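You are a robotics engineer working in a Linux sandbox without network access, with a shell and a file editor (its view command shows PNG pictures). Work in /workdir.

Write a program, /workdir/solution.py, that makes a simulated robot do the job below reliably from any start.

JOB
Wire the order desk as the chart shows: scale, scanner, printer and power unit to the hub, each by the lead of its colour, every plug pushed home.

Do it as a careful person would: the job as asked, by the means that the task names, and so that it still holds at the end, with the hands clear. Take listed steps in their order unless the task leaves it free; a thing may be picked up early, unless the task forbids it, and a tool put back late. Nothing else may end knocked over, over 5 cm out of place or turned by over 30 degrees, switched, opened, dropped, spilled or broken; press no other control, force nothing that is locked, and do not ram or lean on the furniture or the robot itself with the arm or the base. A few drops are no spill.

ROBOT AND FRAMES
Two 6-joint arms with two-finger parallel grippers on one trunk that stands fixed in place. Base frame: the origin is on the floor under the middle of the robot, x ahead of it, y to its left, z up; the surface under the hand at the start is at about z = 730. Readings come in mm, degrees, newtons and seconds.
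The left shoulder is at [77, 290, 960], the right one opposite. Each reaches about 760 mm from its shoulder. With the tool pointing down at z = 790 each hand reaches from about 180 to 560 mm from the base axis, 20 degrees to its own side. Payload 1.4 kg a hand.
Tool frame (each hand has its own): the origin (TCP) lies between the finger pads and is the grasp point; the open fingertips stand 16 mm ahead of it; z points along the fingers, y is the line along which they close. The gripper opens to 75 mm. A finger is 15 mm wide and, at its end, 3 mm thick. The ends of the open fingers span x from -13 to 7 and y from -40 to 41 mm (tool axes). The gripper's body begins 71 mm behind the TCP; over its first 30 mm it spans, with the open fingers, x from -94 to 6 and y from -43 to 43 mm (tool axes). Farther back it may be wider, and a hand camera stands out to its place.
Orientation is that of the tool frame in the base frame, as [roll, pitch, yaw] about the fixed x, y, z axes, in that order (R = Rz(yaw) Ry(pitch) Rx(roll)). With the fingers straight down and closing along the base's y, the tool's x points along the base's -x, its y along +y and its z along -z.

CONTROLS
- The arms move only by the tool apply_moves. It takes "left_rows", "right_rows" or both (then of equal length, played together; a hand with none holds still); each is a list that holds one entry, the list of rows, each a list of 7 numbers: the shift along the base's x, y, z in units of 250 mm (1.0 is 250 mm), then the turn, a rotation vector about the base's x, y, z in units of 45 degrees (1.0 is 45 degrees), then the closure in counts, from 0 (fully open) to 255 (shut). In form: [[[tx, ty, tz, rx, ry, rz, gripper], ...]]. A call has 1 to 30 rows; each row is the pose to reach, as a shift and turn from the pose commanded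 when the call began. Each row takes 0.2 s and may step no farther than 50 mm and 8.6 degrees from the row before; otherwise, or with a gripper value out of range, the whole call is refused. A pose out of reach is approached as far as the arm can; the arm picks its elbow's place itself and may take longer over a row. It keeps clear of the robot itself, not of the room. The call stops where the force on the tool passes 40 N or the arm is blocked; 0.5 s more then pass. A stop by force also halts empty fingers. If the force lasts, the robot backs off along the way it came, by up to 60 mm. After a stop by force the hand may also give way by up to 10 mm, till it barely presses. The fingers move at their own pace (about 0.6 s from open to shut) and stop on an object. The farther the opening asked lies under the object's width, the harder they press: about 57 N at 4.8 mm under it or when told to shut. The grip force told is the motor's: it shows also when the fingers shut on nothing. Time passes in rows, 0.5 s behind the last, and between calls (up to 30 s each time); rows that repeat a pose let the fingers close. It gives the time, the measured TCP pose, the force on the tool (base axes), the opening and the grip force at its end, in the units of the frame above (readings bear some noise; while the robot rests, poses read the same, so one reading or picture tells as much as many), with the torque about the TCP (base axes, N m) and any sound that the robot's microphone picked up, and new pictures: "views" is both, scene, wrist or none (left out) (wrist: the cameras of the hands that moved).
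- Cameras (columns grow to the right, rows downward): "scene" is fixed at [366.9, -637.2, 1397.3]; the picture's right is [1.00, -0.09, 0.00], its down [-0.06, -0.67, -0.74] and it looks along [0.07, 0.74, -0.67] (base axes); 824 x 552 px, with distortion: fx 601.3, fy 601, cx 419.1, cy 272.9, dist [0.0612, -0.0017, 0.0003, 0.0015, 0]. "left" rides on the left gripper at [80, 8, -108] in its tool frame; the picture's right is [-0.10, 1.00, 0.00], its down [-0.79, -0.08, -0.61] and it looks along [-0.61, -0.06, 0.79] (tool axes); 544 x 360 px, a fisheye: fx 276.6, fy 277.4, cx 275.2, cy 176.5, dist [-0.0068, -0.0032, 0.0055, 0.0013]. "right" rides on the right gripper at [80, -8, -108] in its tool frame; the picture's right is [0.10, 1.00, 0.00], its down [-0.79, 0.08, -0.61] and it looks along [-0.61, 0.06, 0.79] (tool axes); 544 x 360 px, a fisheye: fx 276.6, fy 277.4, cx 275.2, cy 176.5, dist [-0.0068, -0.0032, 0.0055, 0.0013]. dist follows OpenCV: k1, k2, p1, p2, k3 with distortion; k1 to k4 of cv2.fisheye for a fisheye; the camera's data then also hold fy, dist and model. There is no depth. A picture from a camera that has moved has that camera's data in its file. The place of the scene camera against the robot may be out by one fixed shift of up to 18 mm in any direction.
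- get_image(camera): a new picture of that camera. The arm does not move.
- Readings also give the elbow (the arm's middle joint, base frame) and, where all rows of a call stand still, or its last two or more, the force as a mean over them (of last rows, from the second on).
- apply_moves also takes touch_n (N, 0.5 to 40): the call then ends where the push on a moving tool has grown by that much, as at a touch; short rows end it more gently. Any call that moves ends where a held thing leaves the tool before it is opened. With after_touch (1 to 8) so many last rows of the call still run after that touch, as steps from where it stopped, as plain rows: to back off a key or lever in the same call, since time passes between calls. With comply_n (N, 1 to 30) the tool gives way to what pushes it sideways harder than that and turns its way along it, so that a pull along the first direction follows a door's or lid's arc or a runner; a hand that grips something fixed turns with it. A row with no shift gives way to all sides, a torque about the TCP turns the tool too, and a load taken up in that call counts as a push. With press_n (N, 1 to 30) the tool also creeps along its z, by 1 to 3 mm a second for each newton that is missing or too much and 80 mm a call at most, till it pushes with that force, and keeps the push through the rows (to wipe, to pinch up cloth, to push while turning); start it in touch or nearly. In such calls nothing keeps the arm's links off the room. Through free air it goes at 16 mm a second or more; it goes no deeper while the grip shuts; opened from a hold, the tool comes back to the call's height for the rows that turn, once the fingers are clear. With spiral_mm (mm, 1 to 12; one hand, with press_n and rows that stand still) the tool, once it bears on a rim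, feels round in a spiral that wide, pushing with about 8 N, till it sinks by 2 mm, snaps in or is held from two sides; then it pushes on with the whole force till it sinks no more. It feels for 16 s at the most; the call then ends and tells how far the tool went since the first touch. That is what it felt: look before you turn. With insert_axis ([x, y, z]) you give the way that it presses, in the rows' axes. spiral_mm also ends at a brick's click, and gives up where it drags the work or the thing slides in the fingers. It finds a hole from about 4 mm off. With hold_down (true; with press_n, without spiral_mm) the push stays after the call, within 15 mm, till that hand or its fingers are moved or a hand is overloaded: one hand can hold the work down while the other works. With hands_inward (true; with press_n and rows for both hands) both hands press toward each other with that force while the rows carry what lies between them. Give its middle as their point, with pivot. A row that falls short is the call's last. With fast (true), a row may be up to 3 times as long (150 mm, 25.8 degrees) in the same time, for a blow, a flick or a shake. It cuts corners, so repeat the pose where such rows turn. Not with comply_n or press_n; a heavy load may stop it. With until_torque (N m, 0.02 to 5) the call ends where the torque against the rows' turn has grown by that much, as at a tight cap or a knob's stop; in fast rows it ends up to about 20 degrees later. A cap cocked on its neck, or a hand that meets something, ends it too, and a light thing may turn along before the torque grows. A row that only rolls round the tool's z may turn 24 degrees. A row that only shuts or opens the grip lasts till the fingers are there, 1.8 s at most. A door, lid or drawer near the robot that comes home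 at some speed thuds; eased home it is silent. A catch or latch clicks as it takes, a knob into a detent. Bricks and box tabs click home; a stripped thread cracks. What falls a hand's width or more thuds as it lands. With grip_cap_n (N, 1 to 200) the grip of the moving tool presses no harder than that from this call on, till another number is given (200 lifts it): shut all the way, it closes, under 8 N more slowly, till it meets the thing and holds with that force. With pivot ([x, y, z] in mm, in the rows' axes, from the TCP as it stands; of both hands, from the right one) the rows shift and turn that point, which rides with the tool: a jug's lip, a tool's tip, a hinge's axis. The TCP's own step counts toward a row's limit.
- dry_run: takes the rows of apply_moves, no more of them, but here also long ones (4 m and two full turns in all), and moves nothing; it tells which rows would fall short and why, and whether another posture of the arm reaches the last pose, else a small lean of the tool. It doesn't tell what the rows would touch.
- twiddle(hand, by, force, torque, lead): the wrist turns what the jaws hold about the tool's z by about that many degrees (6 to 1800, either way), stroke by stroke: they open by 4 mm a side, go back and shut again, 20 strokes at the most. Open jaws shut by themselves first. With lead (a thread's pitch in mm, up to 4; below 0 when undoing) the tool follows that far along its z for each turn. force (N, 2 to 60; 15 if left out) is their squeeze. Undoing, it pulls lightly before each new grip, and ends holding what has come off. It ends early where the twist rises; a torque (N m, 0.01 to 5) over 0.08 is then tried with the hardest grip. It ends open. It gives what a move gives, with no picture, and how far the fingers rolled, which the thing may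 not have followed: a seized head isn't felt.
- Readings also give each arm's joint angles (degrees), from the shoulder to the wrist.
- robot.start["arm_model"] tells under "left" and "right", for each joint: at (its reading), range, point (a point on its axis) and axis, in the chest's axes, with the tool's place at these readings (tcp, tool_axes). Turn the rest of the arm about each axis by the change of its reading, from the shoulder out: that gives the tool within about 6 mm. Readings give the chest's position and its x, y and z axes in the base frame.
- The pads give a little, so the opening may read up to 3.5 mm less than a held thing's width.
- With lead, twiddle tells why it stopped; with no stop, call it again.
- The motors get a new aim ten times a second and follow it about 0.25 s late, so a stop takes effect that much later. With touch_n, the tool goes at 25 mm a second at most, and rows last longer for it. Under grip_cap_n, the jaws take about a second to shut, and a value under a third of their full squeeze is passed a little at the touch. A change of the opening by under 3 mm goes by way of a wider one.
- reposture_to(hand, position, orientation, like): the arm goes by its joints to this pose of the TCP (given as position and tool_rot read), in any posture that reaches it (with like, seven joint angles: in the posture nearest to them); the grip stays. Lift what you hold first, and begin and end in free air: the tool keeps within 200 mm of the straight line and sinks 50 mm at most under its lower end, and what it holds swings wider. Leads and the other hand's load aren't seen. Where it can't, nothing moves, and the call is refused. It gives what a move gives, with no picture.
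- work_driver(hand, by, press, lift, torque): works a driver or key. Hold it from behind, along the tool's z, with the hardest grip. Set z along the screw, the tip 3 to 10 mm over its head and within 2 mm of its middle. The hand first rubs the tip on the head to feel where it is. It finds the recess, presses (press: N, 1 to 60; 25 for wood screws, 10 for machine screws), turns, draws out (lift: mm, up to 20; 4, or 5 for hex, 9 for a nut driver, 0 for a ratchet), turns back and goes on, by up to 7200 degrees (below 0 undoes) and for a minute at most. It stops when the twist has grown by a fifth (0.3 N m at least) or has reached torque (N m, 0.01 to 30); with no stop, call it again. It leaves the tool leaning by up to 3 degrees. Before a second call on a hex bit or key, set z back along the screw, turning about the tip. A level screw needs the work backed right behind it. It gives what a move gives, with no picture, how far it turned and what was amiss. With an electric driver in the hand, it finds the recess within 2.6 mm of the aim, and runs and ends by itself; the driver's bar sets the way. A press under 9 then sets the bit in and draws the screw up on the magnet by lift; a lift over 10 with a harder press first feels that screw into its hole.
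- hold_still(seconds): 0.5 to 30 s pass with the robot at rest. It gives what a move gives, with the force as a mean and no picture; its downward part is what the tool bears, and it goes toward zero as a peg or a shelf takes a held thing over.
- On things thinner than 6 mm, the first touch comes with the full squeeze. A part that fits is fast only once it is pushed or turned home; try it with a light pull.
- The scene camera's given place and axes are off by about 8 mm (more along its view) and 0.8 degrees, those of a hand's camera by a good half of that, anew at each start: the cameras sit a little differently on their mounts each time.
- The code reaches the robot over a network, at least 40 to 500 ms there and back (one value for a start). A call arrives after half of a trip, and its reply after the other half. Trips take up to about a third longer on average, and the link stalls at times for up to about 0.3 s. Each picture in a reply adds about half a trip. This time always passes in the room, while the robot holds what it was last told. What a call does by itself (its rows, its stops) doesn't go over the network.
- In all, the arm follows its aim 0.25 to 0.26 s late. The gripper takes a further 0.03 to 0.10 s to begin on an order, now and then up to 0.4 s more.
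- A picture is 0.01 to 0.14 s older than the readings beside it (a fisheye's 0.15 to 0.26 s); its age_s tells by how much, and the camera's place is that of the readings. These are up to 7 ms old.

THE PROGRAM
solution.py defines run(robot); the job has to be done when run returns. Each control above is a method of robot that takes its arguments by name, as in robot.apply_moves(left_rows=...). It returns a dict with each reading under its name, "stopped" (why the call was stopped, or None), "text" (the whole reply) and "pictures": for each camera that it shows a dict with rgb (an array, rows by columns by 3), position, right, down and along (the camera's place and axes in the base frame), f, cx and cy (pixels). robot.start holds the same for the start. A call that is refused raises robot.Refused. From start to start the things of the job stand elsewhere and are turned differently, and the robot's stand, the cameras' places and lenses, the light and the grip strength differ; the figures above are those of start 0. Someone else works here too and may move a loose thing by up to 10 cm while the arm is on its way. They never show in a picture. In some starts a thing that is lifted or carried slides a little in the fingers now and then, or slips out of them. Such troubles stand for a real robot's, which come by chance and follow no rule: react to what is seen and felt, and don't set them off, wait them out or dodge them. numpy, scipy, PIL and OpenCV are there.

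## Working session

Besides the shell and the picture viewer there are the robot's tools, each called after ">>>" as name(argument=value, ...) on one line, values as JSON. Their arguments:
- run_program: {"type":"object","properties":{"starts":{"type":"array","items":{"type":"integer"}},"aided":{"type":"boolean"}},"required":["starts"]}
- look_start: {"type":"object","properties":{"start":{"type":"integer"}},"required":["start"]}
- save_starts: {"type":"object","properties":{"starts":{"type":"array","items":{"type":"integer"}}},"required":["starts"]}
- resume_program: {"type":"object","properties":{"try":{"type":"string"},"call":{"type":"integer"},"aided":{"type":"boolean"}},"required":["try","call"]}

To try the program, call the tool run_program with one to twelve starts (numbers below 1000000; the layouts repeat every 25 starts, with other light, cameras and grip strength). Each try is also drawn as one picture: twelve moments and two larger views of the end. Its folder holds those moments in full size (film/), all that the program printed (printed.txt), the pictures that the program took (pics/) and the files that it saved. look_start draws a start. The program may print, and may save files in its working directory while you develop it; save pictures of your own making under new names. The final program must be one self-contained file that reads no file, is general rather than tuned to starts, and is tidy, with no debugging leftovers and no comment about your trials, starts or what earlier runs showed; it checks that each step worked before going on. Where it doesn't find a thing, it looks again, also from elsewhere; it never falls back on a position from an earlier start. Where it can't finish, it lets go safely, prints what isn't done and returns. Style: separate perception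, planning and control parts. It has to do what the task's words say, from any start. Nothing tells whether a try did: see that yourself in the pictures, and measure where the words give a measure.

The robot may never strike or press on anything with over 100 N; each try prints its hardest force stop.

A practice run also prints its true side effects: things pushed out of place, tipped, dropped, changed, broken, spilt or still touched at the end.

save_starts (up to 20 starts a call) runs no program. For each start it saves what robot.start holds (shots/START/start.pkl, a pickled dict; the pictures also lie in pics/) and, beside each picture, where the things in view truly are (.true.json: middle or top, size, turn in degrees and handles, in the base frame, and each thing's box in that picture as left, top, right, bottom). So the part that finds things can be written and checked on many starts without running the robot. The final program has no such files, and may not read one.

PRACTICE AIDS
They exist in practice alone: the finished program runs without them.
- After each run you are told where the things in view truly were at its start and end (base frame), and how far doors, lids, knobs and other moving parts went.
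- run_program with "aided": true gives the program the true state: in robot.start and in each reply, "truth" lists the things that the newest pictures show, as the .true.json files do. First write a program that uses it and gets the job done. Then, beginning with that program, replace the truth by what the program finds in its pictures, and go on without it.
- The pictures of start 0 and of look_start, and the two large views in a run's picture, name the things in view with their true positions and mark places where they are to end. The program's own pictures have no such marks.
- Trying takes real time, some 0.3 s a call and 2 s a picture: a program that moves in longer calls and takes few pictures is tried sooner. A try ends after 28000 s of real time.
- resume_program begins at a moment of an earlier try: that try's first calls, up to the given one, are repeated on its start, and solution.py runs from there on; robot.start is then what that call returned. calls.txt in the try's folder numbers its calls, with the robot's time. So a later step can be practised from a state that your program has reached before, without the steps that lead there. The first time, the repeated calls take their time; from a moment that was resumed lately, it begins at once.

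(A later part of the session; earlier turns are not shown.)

View /workdir/runs/029_start79/film.png

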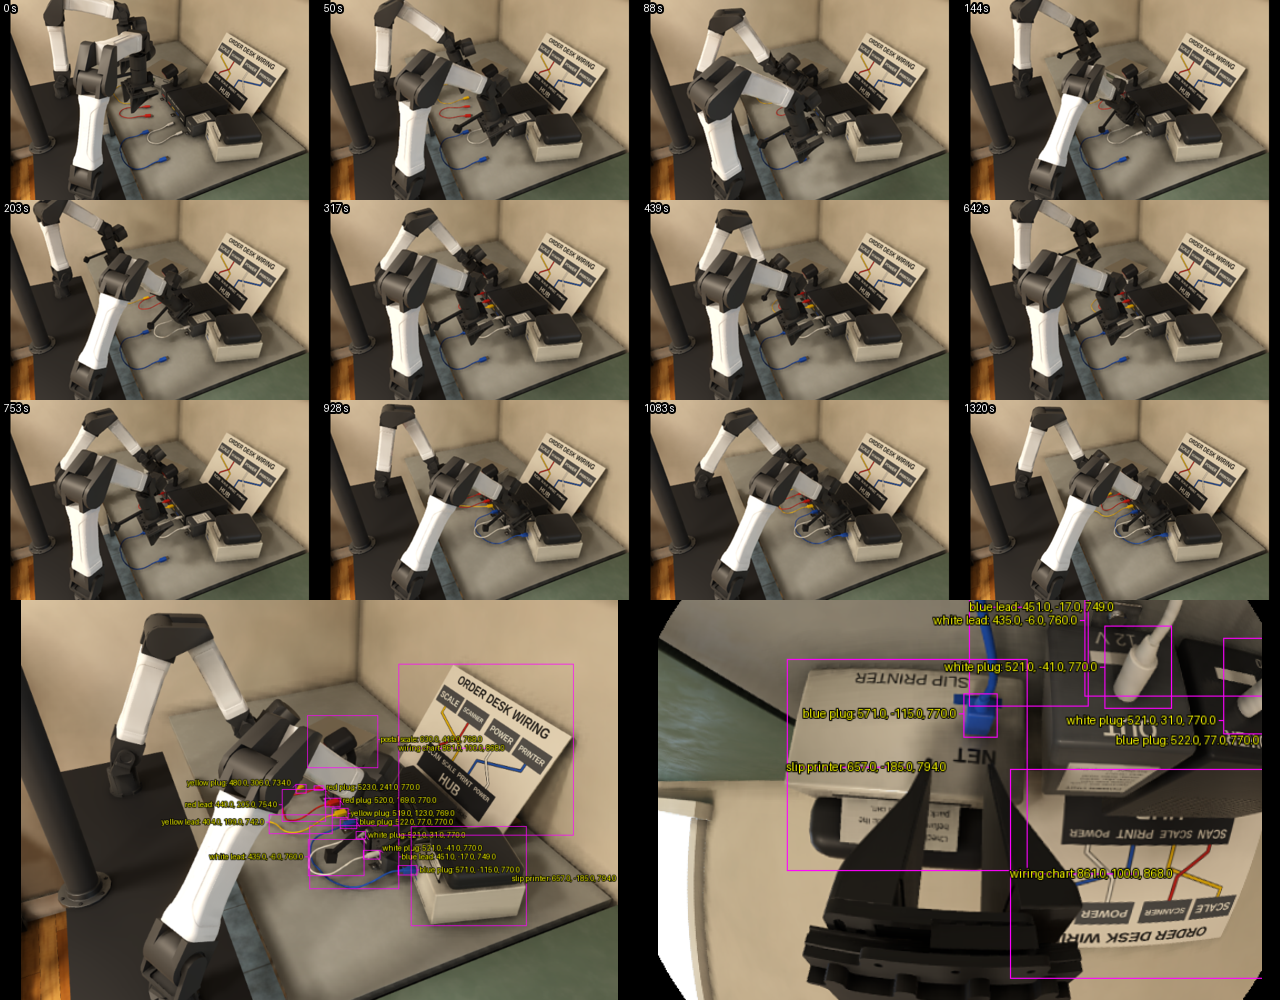

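```bash
cd /workdir && ls src && wc -l src/*.py && cat src/l_job.py
```

```text
a_head.py
b_print.py
b_things.py
b_zarm.py
c_view.py
d_fronts.py
e_hand.py
f_desk.py
g_plugs.py
h_find.py
h_lead.py
i_lead.py
i_plan.py
k_hand.py
l_job.py
    93 src/a_head.py
    70 src/b_print.py
   146 src/b_things.py
    51 src/b_zarm.py
    82 src/c_view.py
   118 src/d_fronts.py
    61 src/e_hand.py
   187 src/f_desk.py
    91 src/g_plugs.py
   254 src/h_find.py
   171 src/h_lead.py
   125 src/i_lead.py
   395 src/i_plan.py
   144 src/k_hand.py
   570 src/l_job.py
  2558 total


# ======================================================================================
# Control: a plug at its socket
# ======================================================================================

class Insertion:
    """Works the plug in a hand along a socket's axis. The arm is soft, so forces are set by leading its joints."""

    FLEX = 0.26
    TRY_FORCE, HOME_FORCE = 5.0, 14.0

    def __init__(self, hand, socket):
        self.hand, self.socket = hand, socket
        self.force = 0.0
        self.face = -0.2
        self.search = Search()
        self.sounds_before = hand.sounds.copy()

    def heard(self, sound):
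        return self.hand.sounds[sound] > self.sounds_before[sound]

    @property
    def tip(self):
        """The plug's tip in the socket's frame, allowing for how the arm bends under its push."""
        load = self.hand.load
        return (self.socket.inv @ self.hand.tool @ load.pose).out([load.shape.tip - self.FLEX * self.force, 0, 0])

    def tool_for(self, depth, across=(0.0, 0.0)):
        load = self.hand.load
        return self.socket @ Pose(None, [depth - load.shape.tip, *across]) @ load.pose.inv

    def _run(self, poses, forces):
        """Each force is in the socket's axes, or a number for one along the way in."""
        forces = np.array([(force, 0, 0) if np.isscalar(force) else force for force in forces], float)
        point = self.hand.load.pose.out([self.hand.load.shape.tip, 0, 0])
        stopped = self.hand.follow(poses, forces @ self.socket.R.T, point)
        self.force = 0.0 if stopped else forces[-1, 0]
        if not self.heard("snap"):
            if not self.hand.holds:
                raise Setback("the plug has left the fingers")
            if stopped and "blocked" not in stopped:
                raise Setback(stopped)

    def push(self, *forces):
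        tip = self.tip
        self._run([self.tool_for(tip[0] + 1, tip[1:] * (abs(self.force) < 1))] * len(forces), forces)

    def relax(self):
        if self.force:
            self.push(*(self.force * share for share in (0.6, 0.3, 0.1, 0.0)))

    def touch(self, across):
        """Backs off the face, if it is on it, and comes in lightly."""
        depths = self.face + np.array([-4.8, -5.8, -5.8, -4.3, -2.8, -1.3, 0.2, 1.7])
        easing = [0.5 * self.force, 0.0] if self.force else []
        self._run([self.hand.target] * len(easing) + [self.tool_for(depth, across) for depth in depths],
                  easing + [0.0] * len(depths))
        if self.tip[0] < -6:
            raise Setback("something is in the hand's way")

    def find_way(self, touches, sign):
        """Touches till the tip sinks in by `sign` mm, and then drives it home. Tells whether it has snapped in."""
        correction = -0.6 * self.tip[1:]
        for _ in range(touches):
            wanted = self.search.best()
            self.touch(wanted + correction)
            touched = self.tip
            correction = np.clip(correction + 0.5 * (wanted - touched[1:]), -6, 6)
            note("  touch", wanted, touched, "promise %.2f" % self.search.promise(touched[1:]))
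            if self.search.promise(touched[1:]) < 0.15 and touched[0] < self.face - 0.5:
                continue
            self.push(2.0, 3.5, self.TRY_FORCE, self.TRY_FORCE)
            tried = self.tip
            note("   try", tried)
            if tried[0] > min(self.face, touched[0] + 0.8) + sign or self.heard("snap"):
                if self.drive_home():
                    note("ENTERED", self.hand.side, self.hand.load.shape.name, touched)
                    return True
                self.face = min(max(self.face, tried[0] - 0.5), 2.5)
                self.hand.move(self.tool_for(-10, touched[1:]), pace=3, free=False)
            self.search.rule_out(touched[1:])
        self.relax()
        return False

    def drive_home(self, rocks=3):
        """Pushes, rocking a little, for as long as the plug goes deeper. Tells whether it has snapped in."""
        self.push(7.0, 9.0, 10.5, 12.0, 13.0, self.HOME_FORCE)
        note("   home", self.tip, self.heard("snap"))
        for force in self.HOME_FORCE + 1.5 * np.arange(rocks):
            depth = self.tip[0]
            if self.heard("snap") or depth < self.face + 0.7:
                break
            self.push(8.0, 12.0, (force, 1.5, 0), (force, 0, 1.5), (force, -1.5, 0), (force, 0, -1.5), force + 1.5, force + 1.5)
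            note("   rock", self.tip, self.heard("snap"))
            if self.tip[0] < min(depth + 0.5, self.hand.load.shape.tip - 4):
                break
        if self.heard("snap"):
            self.push(*np.linspace(max(self.force, 6.0), self.HOME_FORCE, 4))
            note("   again", self.tip)
        self.relax()
        note("   relaxed", self.tip)
        return self.heard("snap")

    def pull_out(self):
        """Pulls harder and harder till the plug comes, and tells whether it has.

        The pull is partly upward, so that the soft wrist does not swing down onto the desk as it springs back.
        """
        for force in (6.0, 10.0, 13.0, 16.0, 19.0):
            self.push(*np.outer(np.linspace(-self.force, force, 4), [-1, 0, 0.45]))
            note("   pull", force, self.tip, self.heard("pop"))
            if self.heard("pop") or self.tip[0] < -8:
                self.force = 0.0
                self.hand.move(self.tool_for(-25, (0, 5)), pace=15, free=False)
                return True
        self.relax()
        return False


# ======================================================================================
# Control: handling plugs
# ======================================================================================

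class Worker:
    """Carries out the planner's steps with two hands."""

    RETREAT = np.array([-22.0, 0.0, 34.0])

    def __init__(self, robot, desk):
        self.desk = desk
        self.sounds = Counter()
        self.hands = {side: Hand(robot, side, self.sounds) for side in ("left", "right")}
        self.planner = Planner(desk, {side: hand.linkage for side, hand in self.hands.items()})
        self.slips = Counter()

    def park(self, hand, y):
        goal = facing([310, hand.sign * y, DESK_Z + 140], 0, 15)
        return hand.move(*self.planner.route(hand.target, goal, hand.gap))

    def travel(self, hand, goal, pace=40.0):
        """Goes to a pose over the desk, after the other hand has made way."""
        other = self.hands["right" if hand.side == "left" else "left"]
        aside = np.clip(other.sign * goal.p[1] + 350, 120, 500)
        stopped = other.sign * other.target.p[1] < aside - 50 and self.park(other, aside)
        carried = 40.0 if hand.load is not None else 0.0
        for _ in range(2):
            if stopped and stopped != FALLS_SHORT:
                break
            stopped = hand.move(*self.planner.route(hand.target, goal, hand.gap, carried), pace=pace, rest=1)
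            if not stopped:
                return
        raise Setback(stopped)

    def look_from(self, station):
        hand = self.hands[station.side]
        point = self.desk.pose("bank").out([-station.back, station.left, 140])
        hand.counts = counts_for(75)
        with suppress(Setback):
            self.travel(hand, facing([max(point[0], 260 + 1.7 * station.tilt), *point[1:]], station.yaw, station.tilt))
        return hand.look(self.desk)

    def close_on(self, hand, plug, grip):
        """Shuts the fingers, which square the plug between them, and finds its place there."""
        hand.grip(0)
        hand.load = replace(plug, pose=hand.tool.inv @ plug.pose)
        if not hand.holds:
            raise Setback("the fingers do not hold the plug")
        view = hand.look(self.desk)
        tool = view.camera @ hand.mount.inv
        placed = tool.inv @ plug.pose
        squared = Pose(grip.R.T @ turn([0, turn_vector(grip.R @ placed.R)[1], 0]), placed.p * [1, 0, 1])
        pose, share = fit_plug(view, plug.colour, plug.shape, tool @ squared, (0.5, 1, 1, 1.2, 0.8, 0.7), (5, 3, 2), held=True)
        hand.load.pose = hand.taken = tool.inv @ pose
        note_taken(hand, grip, squared, share)

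    def fetch(self, hand, step):
        """Takes a plug from the desk and lifts it."""
        plug, gap = step.plug, step.plug.shape.width + FINGER_ROOM
        hand.counts = counts_for(gap)
        self.travel(hand, self.planner.over(step.grasp(plug), gap))
        for _ in range(3):
            plug = seen_again(hand.look(self.desk), self.desk, plug)
            note("  sight", plug and (round(float(plug.score), 2), plug.middle - step.plug.middle, ang(plug.pose)))
            if plug is None:
                raise Setback("the plug is not where it was seen")
            grasp = step.grasp(plug)
            if not self.planner.can_take(hand.side, grasp, plug.shape, margin=0.0):
                raise Setback("the plug is out of reach")
            over = self.planner.over(grasp, gap)
            off = hand.tool.step_to(over)
            if np.linalg.norm(off[:3]) < 9 and np.linalg.norm(off[3:]) < 16:
                break
            hand.move(over, pace=15, rest=1)
        up = (over.p - grasp.p) / (over.p - grasp.p)[2]
        stopped = hand.move(grasp.shifted(16 * up), pace=12) or hand.move(grasp.shifted(7 * up), pace=5)
        if not stopped:
            closer = refound(hand.look(self.desk), plug, 1.5)
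            note("  closer", closer and (round(closer.score, 2), level(plug).into(level(closer).p)))
            plug = closer or plug
            grasp = step.grasp(plug)
            hand.move(grasp.shifted([0, 0, -0.6]), pace=2, free=False)
            if 1.4 < hand.tool.p[2] - grasp.p[2] < 6:
                hand.shift(np.clip(grasp.p - hand.tool.p, -2.5, 2.5), pace=1.5, free=False)
        note("  down", level(plug, step.skew).into(hand.tool.p) - step.grip.p, "pitch %.1f" % pitch_of(plug.pose.R[:, 0]))
        if hand.tool.p[2] > grasp.p[2] + 6:
            hand.move(over, pace=12)
            raise Setback("the fingers do not get down to the plug")
        self.close_on(hand, replace(plug, pose=level(plug, step.skew)), step.grip)
        hand.shift(22 * up, pace=8)

    def take_hold(self, hand, step):
        """Grips a plug that is in its socket."""
        hand.counts = counts_for(step.port.shape.width + FINGER_ROOM)
        self.travel(hand, (step.plug.pose @ step.grip).shifted(self.RETREAT))
        view = hand.look(self.desk)
        plug = find_seated(view, self.desk, step.port)
        if plug is None:
            if filled(view, self.desk, step.port) is False:
                self.desk.seated.discard(step.port)
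            raise Setback("the plug is not seen in its socket")
        grasp = plug.pose @ step.grip
        hand.move(grasp.shifted(0.4 * self.RETREAT), pace=8)
        hand.move(grasp, pace=4, rest=1)
        if np.linalg.norm(hand.tool.p - grasp.p) > 6:
            hand.shift(self.RETREAT, pace=12)
            raise Setback("the fingers do not get to the plug")
        self.close_on(hand, plug, step.grip)

    def check_load(self, hand, port):
        """Looks whether the plug still sits in the fingers as it was taken, and renews its place there."""
        if not hand.holds:
            raise Setback("the plug has left the fingers")
        view = hand.look(self.desk)
        tool, load = view.camera @ hand.mount.inv, hand.load
        taken = tool @ hand.taken
        pose, share = fit_plug(view, load.colour, load.shape, taken, (0.5, 3, 0.7, 0.3, 0.4, 0.6), (3, 2), held=True)
        slid, slid_share = fit_plug(view, load.colour, load.shape, taken, (0.5, 1, 0.7, 4, 0.5, 4), (10, 6, 3, 2), held=True)
        rear = np.array([-load.shape.length, 0, 0])
        moved = np.linalg.norm(taken.into(pose.out(rear)) - rear)
        note_load(hand, taken, pose, share, slid, slid_share, moved)
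        if slid_share > share + 0.15 or share < 0.45 or moved > 1.3:
            self.slips[port] += 1
            if slid_share > share:
                pose, load.pose = slid, tool.inv @ slid
            if self.slips[port] <= 2 or max(share, slid_share) < 0.35:
                raise Setback("the plug has slid in the fingers")
        load.pose = tool.inv @ pose
        return view

    def let_go(self, hand):
        hand.grip(min(max(hand.gap, hand.load.shape.width) + FINGER_ROOM, 75))
        hand.load = hand.taken = None
        on_desk = hand.tool.p[2] < DESK_Z + 30
        hand.move(self.planner.over(hand.target, hand.gap) if on_desk else hand.target.shifted(self.RETREAT), pace=12, rest=1)

    def lay_down(self, hand, spot):
        tool = spot @ hand.load.pose.inv
        self.travel(hand, tool.shifted([0, 0, 20]), pace=25)
        hand.look(self.desk)
        hand.move(tool.shifted([0, 0, 7]), pace=6)
        hand.move(tool.shifted([0, 0, 1]), pace=2, free=False)
        self.let_go(hand)

    def face_socket(self, hand, port):
        """Brings the plug before its socket, and makes sure of the socket's place."""
        body = FRONTS[port.device].body
        for _ in range(3):
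            goal = self.planner.before(port, hand.load.pose.inv)
            self.travel(hand, goal, pace=25)
            self.desk.loosen(body, 1.5, 0.7)
            view = self.check_load(hand, port)
            if view.located and body != "bank" and view.good.get(port.device, 0) < 4:
                self.desk.forget(body)
            if not view.located or not self.desk.knows(port):
                break
            if np.linalg.norm(self.planner.before(port, hand.load.pose.inv).p - goal.p) < 30:
                return
        raise Setback("the socket is not seen")

    def plug_in(self, hand, step):
        port = step.port
        off = (step.grip @ hand.load.pose).p
        if (abs(off[0]) > 4.5 or off[2] < -2.5) and self.slips[port] < 2:
            self.slips[port] += 1
            raise Setback("the plug sits badly in the fingers")
        self.face_socket(hand, port)
        insertion = Insertion(hand, self.desk.socket(port))
        try:
            for sign in (1.2, 0.8, 0.6):
                hand.move(insertion.tool_for(-10), pace=10, rest=1)
                self.check_load(hand, port)
                insertion.socket = self.desk.socket(port)
                note("  before", insertion.tip, "room %.1f" % self.planner.room(insertion.tool_for(port.shape.tip), hand.gap))
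                if insertion.find_way(5, sign):
                    self.desk.seated.add(port)
                    self.let_go(hand)
                    return
                self.desk.loosen(FRONTS[port.device].body, 1.0, 0.5)
            raise Setback("the plug does not go in")
        except Setback:
            hand.move(insertion.tool_for(min(insertion.tip[0], 0) - 25), pace=5, free=False)
            raise

    def draw(self, hand, step):
        """Takes a piece of bare lead and draws it low over the desk to a spot."""
        grasp, goal, gap = step.grasp(step.plug), step.spot @ step.grip, PIECE.width + FINGER_ROOM
        hand.counts = counts_for(gap)
        self.travel(hand, self.planner.over(grasp, gap))
        hand.look(self.desk)
        hand.move(grasp.shifted([0, 0, 16]), pace=12)
        hand.move(grasp.shifted([0, 0, 7]), pace=5)
        for press in (2.0, 6.0):
            hand.move(grasp.shifted([0, 0, -press]), pace=2, rest=1, free=False)
            hand.grip(0)
            caught = hand.gap > LEAD_RADIUS / 3
            note("  draw", hand.gap, hand.tool.p - grasp.p)
            if caught:
                hand.move(grasp.shifted([0, 0, 6]), pace=4, free=False)
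                hand.move(goal.shifted([0, 0, 6]), pace=8, rest=1, free=False)
            hand.grip(gap)
            if caught:
                break
        hand.move(self.planner.over(hand.target, gap), pace=12, rest=1)
        if not caught:
            raise Setback("the fingers do not catch the lead")

    def carry_out(self, step):
        hand = self.hands[step.side]
        if step.kind == "plug":
            self.fetch(hand, step)
            self.plug_in(hand, step)
        elif step.kind == "move":
            self.fetch(hand, step)
            self.lay_down(hand, step.spot)
        elif step.kind == "draw":
            self.draw(hand, step)
        elif step.kind == "press":
            self.take_hold(hand, step)
            Insertion(hand, self.desk.socket(step.port)).drive_home(3 if FRONTS[step.port.device].body == "bank" else 1)
            self.let_go(hand)
        else:
            self.take_hold(hand, step)
            if not Insertion(hand, self.desk.socket(step.port)).pull_out():
                raise Setback("the plug does not come out")
            self.desk.seated.discard(step.port)
            self.lay_down(hand, step.spot)

    def shove_scale(self):
        """Slides the scale a finger's width to the left, with the shut fingers on its front."""
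        hand, left, way = self.hands["left"], 108.0, heading(23)[:, 0]

        def tool(depth):
            return self.desk.pose("scale") @ facing([0, left, 52] + depth * way, 0, 62) @ Pose(None, [0, 0, -16])

        hand.counts = counts_for(0)
        self.travel(hand, tool(-27))
        hand.look(self.desk)
        hand.move(tool(-9), pace=5, rest=1)
        poses = [tool(depth) for depth in (-4, -4, -4, -2, 0, 2, 4, 6, 8, 10)]
        forces = np.outer([4, 8, 11, 13, 14, 15, 15, 15, 15, 15], self.desk.pose("scale").R @ way)
        if not hand.follow(poses, forces, [0, 0, 16]):
            hand.follow(poses[-1:] * 4, np.outer([0.6, 0.3, 0.1, 0], forces[-1]), [0, 0, 16])
        hand.move(tool(-32), pace=8)
        self.desk.forget("scale")


# ======================================================================================
# Control: the job
# ======================================================================================

class Job:
    """Looks, plans one step, carries it out, and looks again."""

    MOST_STEPS = 45
    MOST_LOOKS = 24
    MOST_SHOVES = 2
    MOST_PRESSES = 2
    HOME_GAP = 1.2

    def __init__(self, robot):
        self.desk = Desk()
        self.worker = Worker(robot, self.desk)
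        self.planner = self.worker.planner
        self.sightings = {}
        self.leads = {}
        self.history = []
        self.contrary = Counter()
        self.suspects = []
        self.shoves = 0

    @property
    def open_ports(self):
        return [port for port in PORTS if port not in self.desk.seated]

    @property
    def plugs(self):
        return loose_plugs(self.sightings.values(), self.open_ports)

    @property
    def gaps(self):
        """How far the seated plugs that were seen well stand out of their sockets."""
        seen = {port: [sighting.gaps[port] for sighting in self.sightings.values() if port in sighting.gaps] for port in self.desk.seated}
        return {port: np.mean(gaps) for port, gaps in seen.items() if gaps}

    @property
    def all_latched(self):
        """Whether the snaps and pops that were heard account for every plug in a socket."""
        return self.worker.sounds["snap"] - self.worker.sounds["pop"] >= len(self.desk.seated)

    def find_bank(self):
        for y, tilt, z in ((150, 0, 880), (120, 22, 870), (220, 30, 850), (120, 35, 830)):
            for hand in self.worker.hands.values():
                hand.move(facing([290 + tilt, hand.sign * y, z], 0, tilt), rest=1)
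                hand.look(self.desk)
            if "bank" in self.desk.names:
                return True
        return False

    def inspect(self, sighting):
        """Brings what is known of the sockets into line with the pictures, once two of them agree."""
        for port, seen in sighting.sockets.items():
            self.contrary[port] = 0 if seen == (port in self.desk.seated) else self.contrary[port] + 1
            note_contrary(self, port, seen)
            if self.contrary[port] >= 2:
                self.contrary[port] = 0
                self.desk.seated ^= {port}
                self.suspects.insert(0, port)
                self.sightings.clear()

    def to_check(self):
        """The seated plugs that are to be looked at, from left to right: all if one may be out, and at the end."""
        ports = [port for port in filter(self.desk.knows, self.desk.seated)
                 if self.contrary[port] or not self.all_latched or not self.open_ports]
        return sorted(ports, key=lambda port: -self.desk.socket(port).p[1])

    def stations_due(self):
        """The stations near the work that is left, those behind plugs to be checked, and those that may show what is missing."""
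        work = [self.desk.pose("bank").into(self.desk.socket(port).p)[1] for port in filter(self.desk.knows, self.open_ports)]
        unchecked = [port for port in self.to_check() if port not in self.gaps or self.contrary[port]]
        plugs = self.plugs
        missing = unchecked + [port for port in PORTS if not self.desk.knows(port) or self.contrary[port]
                               or port in self.open_ports and port not in plugs]
        return ([station for station in STATIONS if any(abs(left - station.left) < 130 for left in work)]
                + [self.planner.station_behind(port) for port in unchecked]
                + [station for station in STATIONS + OTHER_STATIONS if any(map(station.may_show, missing))])

    def survey(self):
        """Looks round till all plugs are accounted for and it is plain how the leads lie, or no station is left."""
        for looks in range(self.MOST_LOOKS + 1):
            due = [station for station in self.stations_due() if station not in self.sightings]
            if not due or looks == self.MOST_LOOKS:
                sightings = list(self.sightings.values())
                self.leads = find_leads(sightings, self.desk, self.plugs)
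                due = [station for station in map(self.planner.station_over, unclear_spots(sightings, self.leads))
                       if station not in self.sightings]
            if not due or looks == self.MOST_LOOKS:
                return
            note("  station", due[0].side[0], *map(int, (due[0].left, due[0].back, due[0].tilt, due[0].yaw)))
            self.sightings[due[0]] = Sighting(self.worker.look_from(due[0]), self.desk)
            self.inspect(self.sightings[due[0]])

    def disturb(self, *points):
        """Forgets what was seen near the places where something has been moved."""
        sides = self.desk.pose("bank").into(np.array(points))[:, 1]
        self.sightings = {station: sighting for station, sighting in self.sightings.items()
                          if not sides.min() - 260 < station.left < sides.max() + 260}

    def to_press(self):
        """The seated plugs that are seen to stand out, the worst first; then, if one was heard to come loose, the suspects."""
        gaps, presses = self.gaps, Counter(step.port for step in self.history if step.kind == "press")
        ports = sorted((port for port in self.to_check() if gaps.get(port, 0) > self.HOME_GAP), key=gaps.get, reverse=True)
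        ports += [port for port in self.suspects if port in self.to_check() and not self.all_latched]
        return [port for port in ports if presses[port] < self.MOST_PRESSES]

    def next_step(self):
        for port in self.to_press():
            self.suspects = [suspect for suspect in self.suspects if suspect != port]
            return min(self.planner.socket_steps("press", port, 0.0), key=lambda step: step.cost)
        return Outlook(self.planner, self.history).next_step(tuple(self.leads.values()))

    def recover(self, hand, step):
        """After a setback: lays down what the hand has lifted, and lets go."""
        if hand.holds and hand.tool.p[2] > DESK_Z + 30 and step.port not in self.desk.seated:
            spot = step.spot
            if spot is None and self.desk.knows(step.port):
                spot = Outlook(self.planner, []).spot_for(self.leads, replace(step, grip=hand.load.pose.inv))
            self.worker.lay_down(hand, spot or level(step.plug))
        elif hand.load is not None:
            self.worker.let_go(hand)

    def attempt(self, step):
        hand, pops = self.worker.hands[step.side], self.worker.sounds["pop"]
        note_step(self, step)
        try:
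            self.worker.carry_out(step)
        except Setback as setback:
            print(f"Setback with {step.port}: {setback}.")
            note("SETBACK", setback)
            self.recover(hand, step)
        finally:
            self.history.append(step)
            self.disturb(step.plug.middle, hand.tool.p)
            if step.kind == "plug" and not self.open_ports:
                self.sightings.clear()
            if self.worker.sounds["pop"] > pops + (step.kind == "unplug"):
                self.sightings.clear()
                self.suspects = sorted(filter(self.desk.knows, self.desk.seated), key=lambda port: (
                    np.linalg.norm(self.desk.socket(port).p - step.plug.middle) - 100 * (port == MATE[step.port])))

    def advance(self):
        """One round of looking and acting. Tells whether there was something to do."""
        checkpoint(self)
        self.survey()
        note_plugs(self)
        if SCALE_PORT in self.open_ports and self.desk.knows(SCALE_PORT) and self.shoves < self.MOST_SHOVES \
                and self.planner.is_cramped(SCALE_PORT):
            note("STEP shove")
            self.shoves += 1
            self.disturb(self.desk.socket(SCALE_PORT).p)
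            self.worker.shove_scale()
            return True
        step = self.next_step()
        if step is not None:
            self.attempt(step)
        return step is not None

    def clear_hands(self):
        for hand in self.worker.hands.values():
            if hand.load is not None:
                self.worker.let_go(hand)
            self.worker.park(hand, max(hand.sign * hand.target.p[1], 200))

    def run(self):
        if not self.find_bank():
            return
        idle = 0
        for _ in range(self.MOST_STEPS):
            try:
                idle = 0 if self.advance() else idle + 1
            except Setback as setback:
                print(f"Setback: {setback}.")
                note("SETBACK outside", setback)
                self.clear_hands()
            if idle and (idle > 2 or not self.open_ports):
                break
            if idle:
                self.sightings.clear()
        note_all_seats(self)
        self.clear_hands()

    def report(self):
        gaps = self.gaps
        faults = [f"Not done: {port}." for port in self.open_ports]
        faults += [f"Not sure that it is home: {port}." for port in self.to_check() if gaps.get(port, np.inf) > self.HOME_GAP]
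        if not faults and not self.all_latched:
            faults.append("All eight plugs look home, but not each was heard to snap in.")
        print("\n".join(faults) or "All eight plugs are home.")


def run(robot):
    robot = Spy(robot)
    job = Job(robot)
    job = resumed(job, robot)
    try:
        job.run()
    except robot.Refused as refusal:
        print(f"The robot refused a move: {refusal}")
        job.clear_hands()
    job.report()
```

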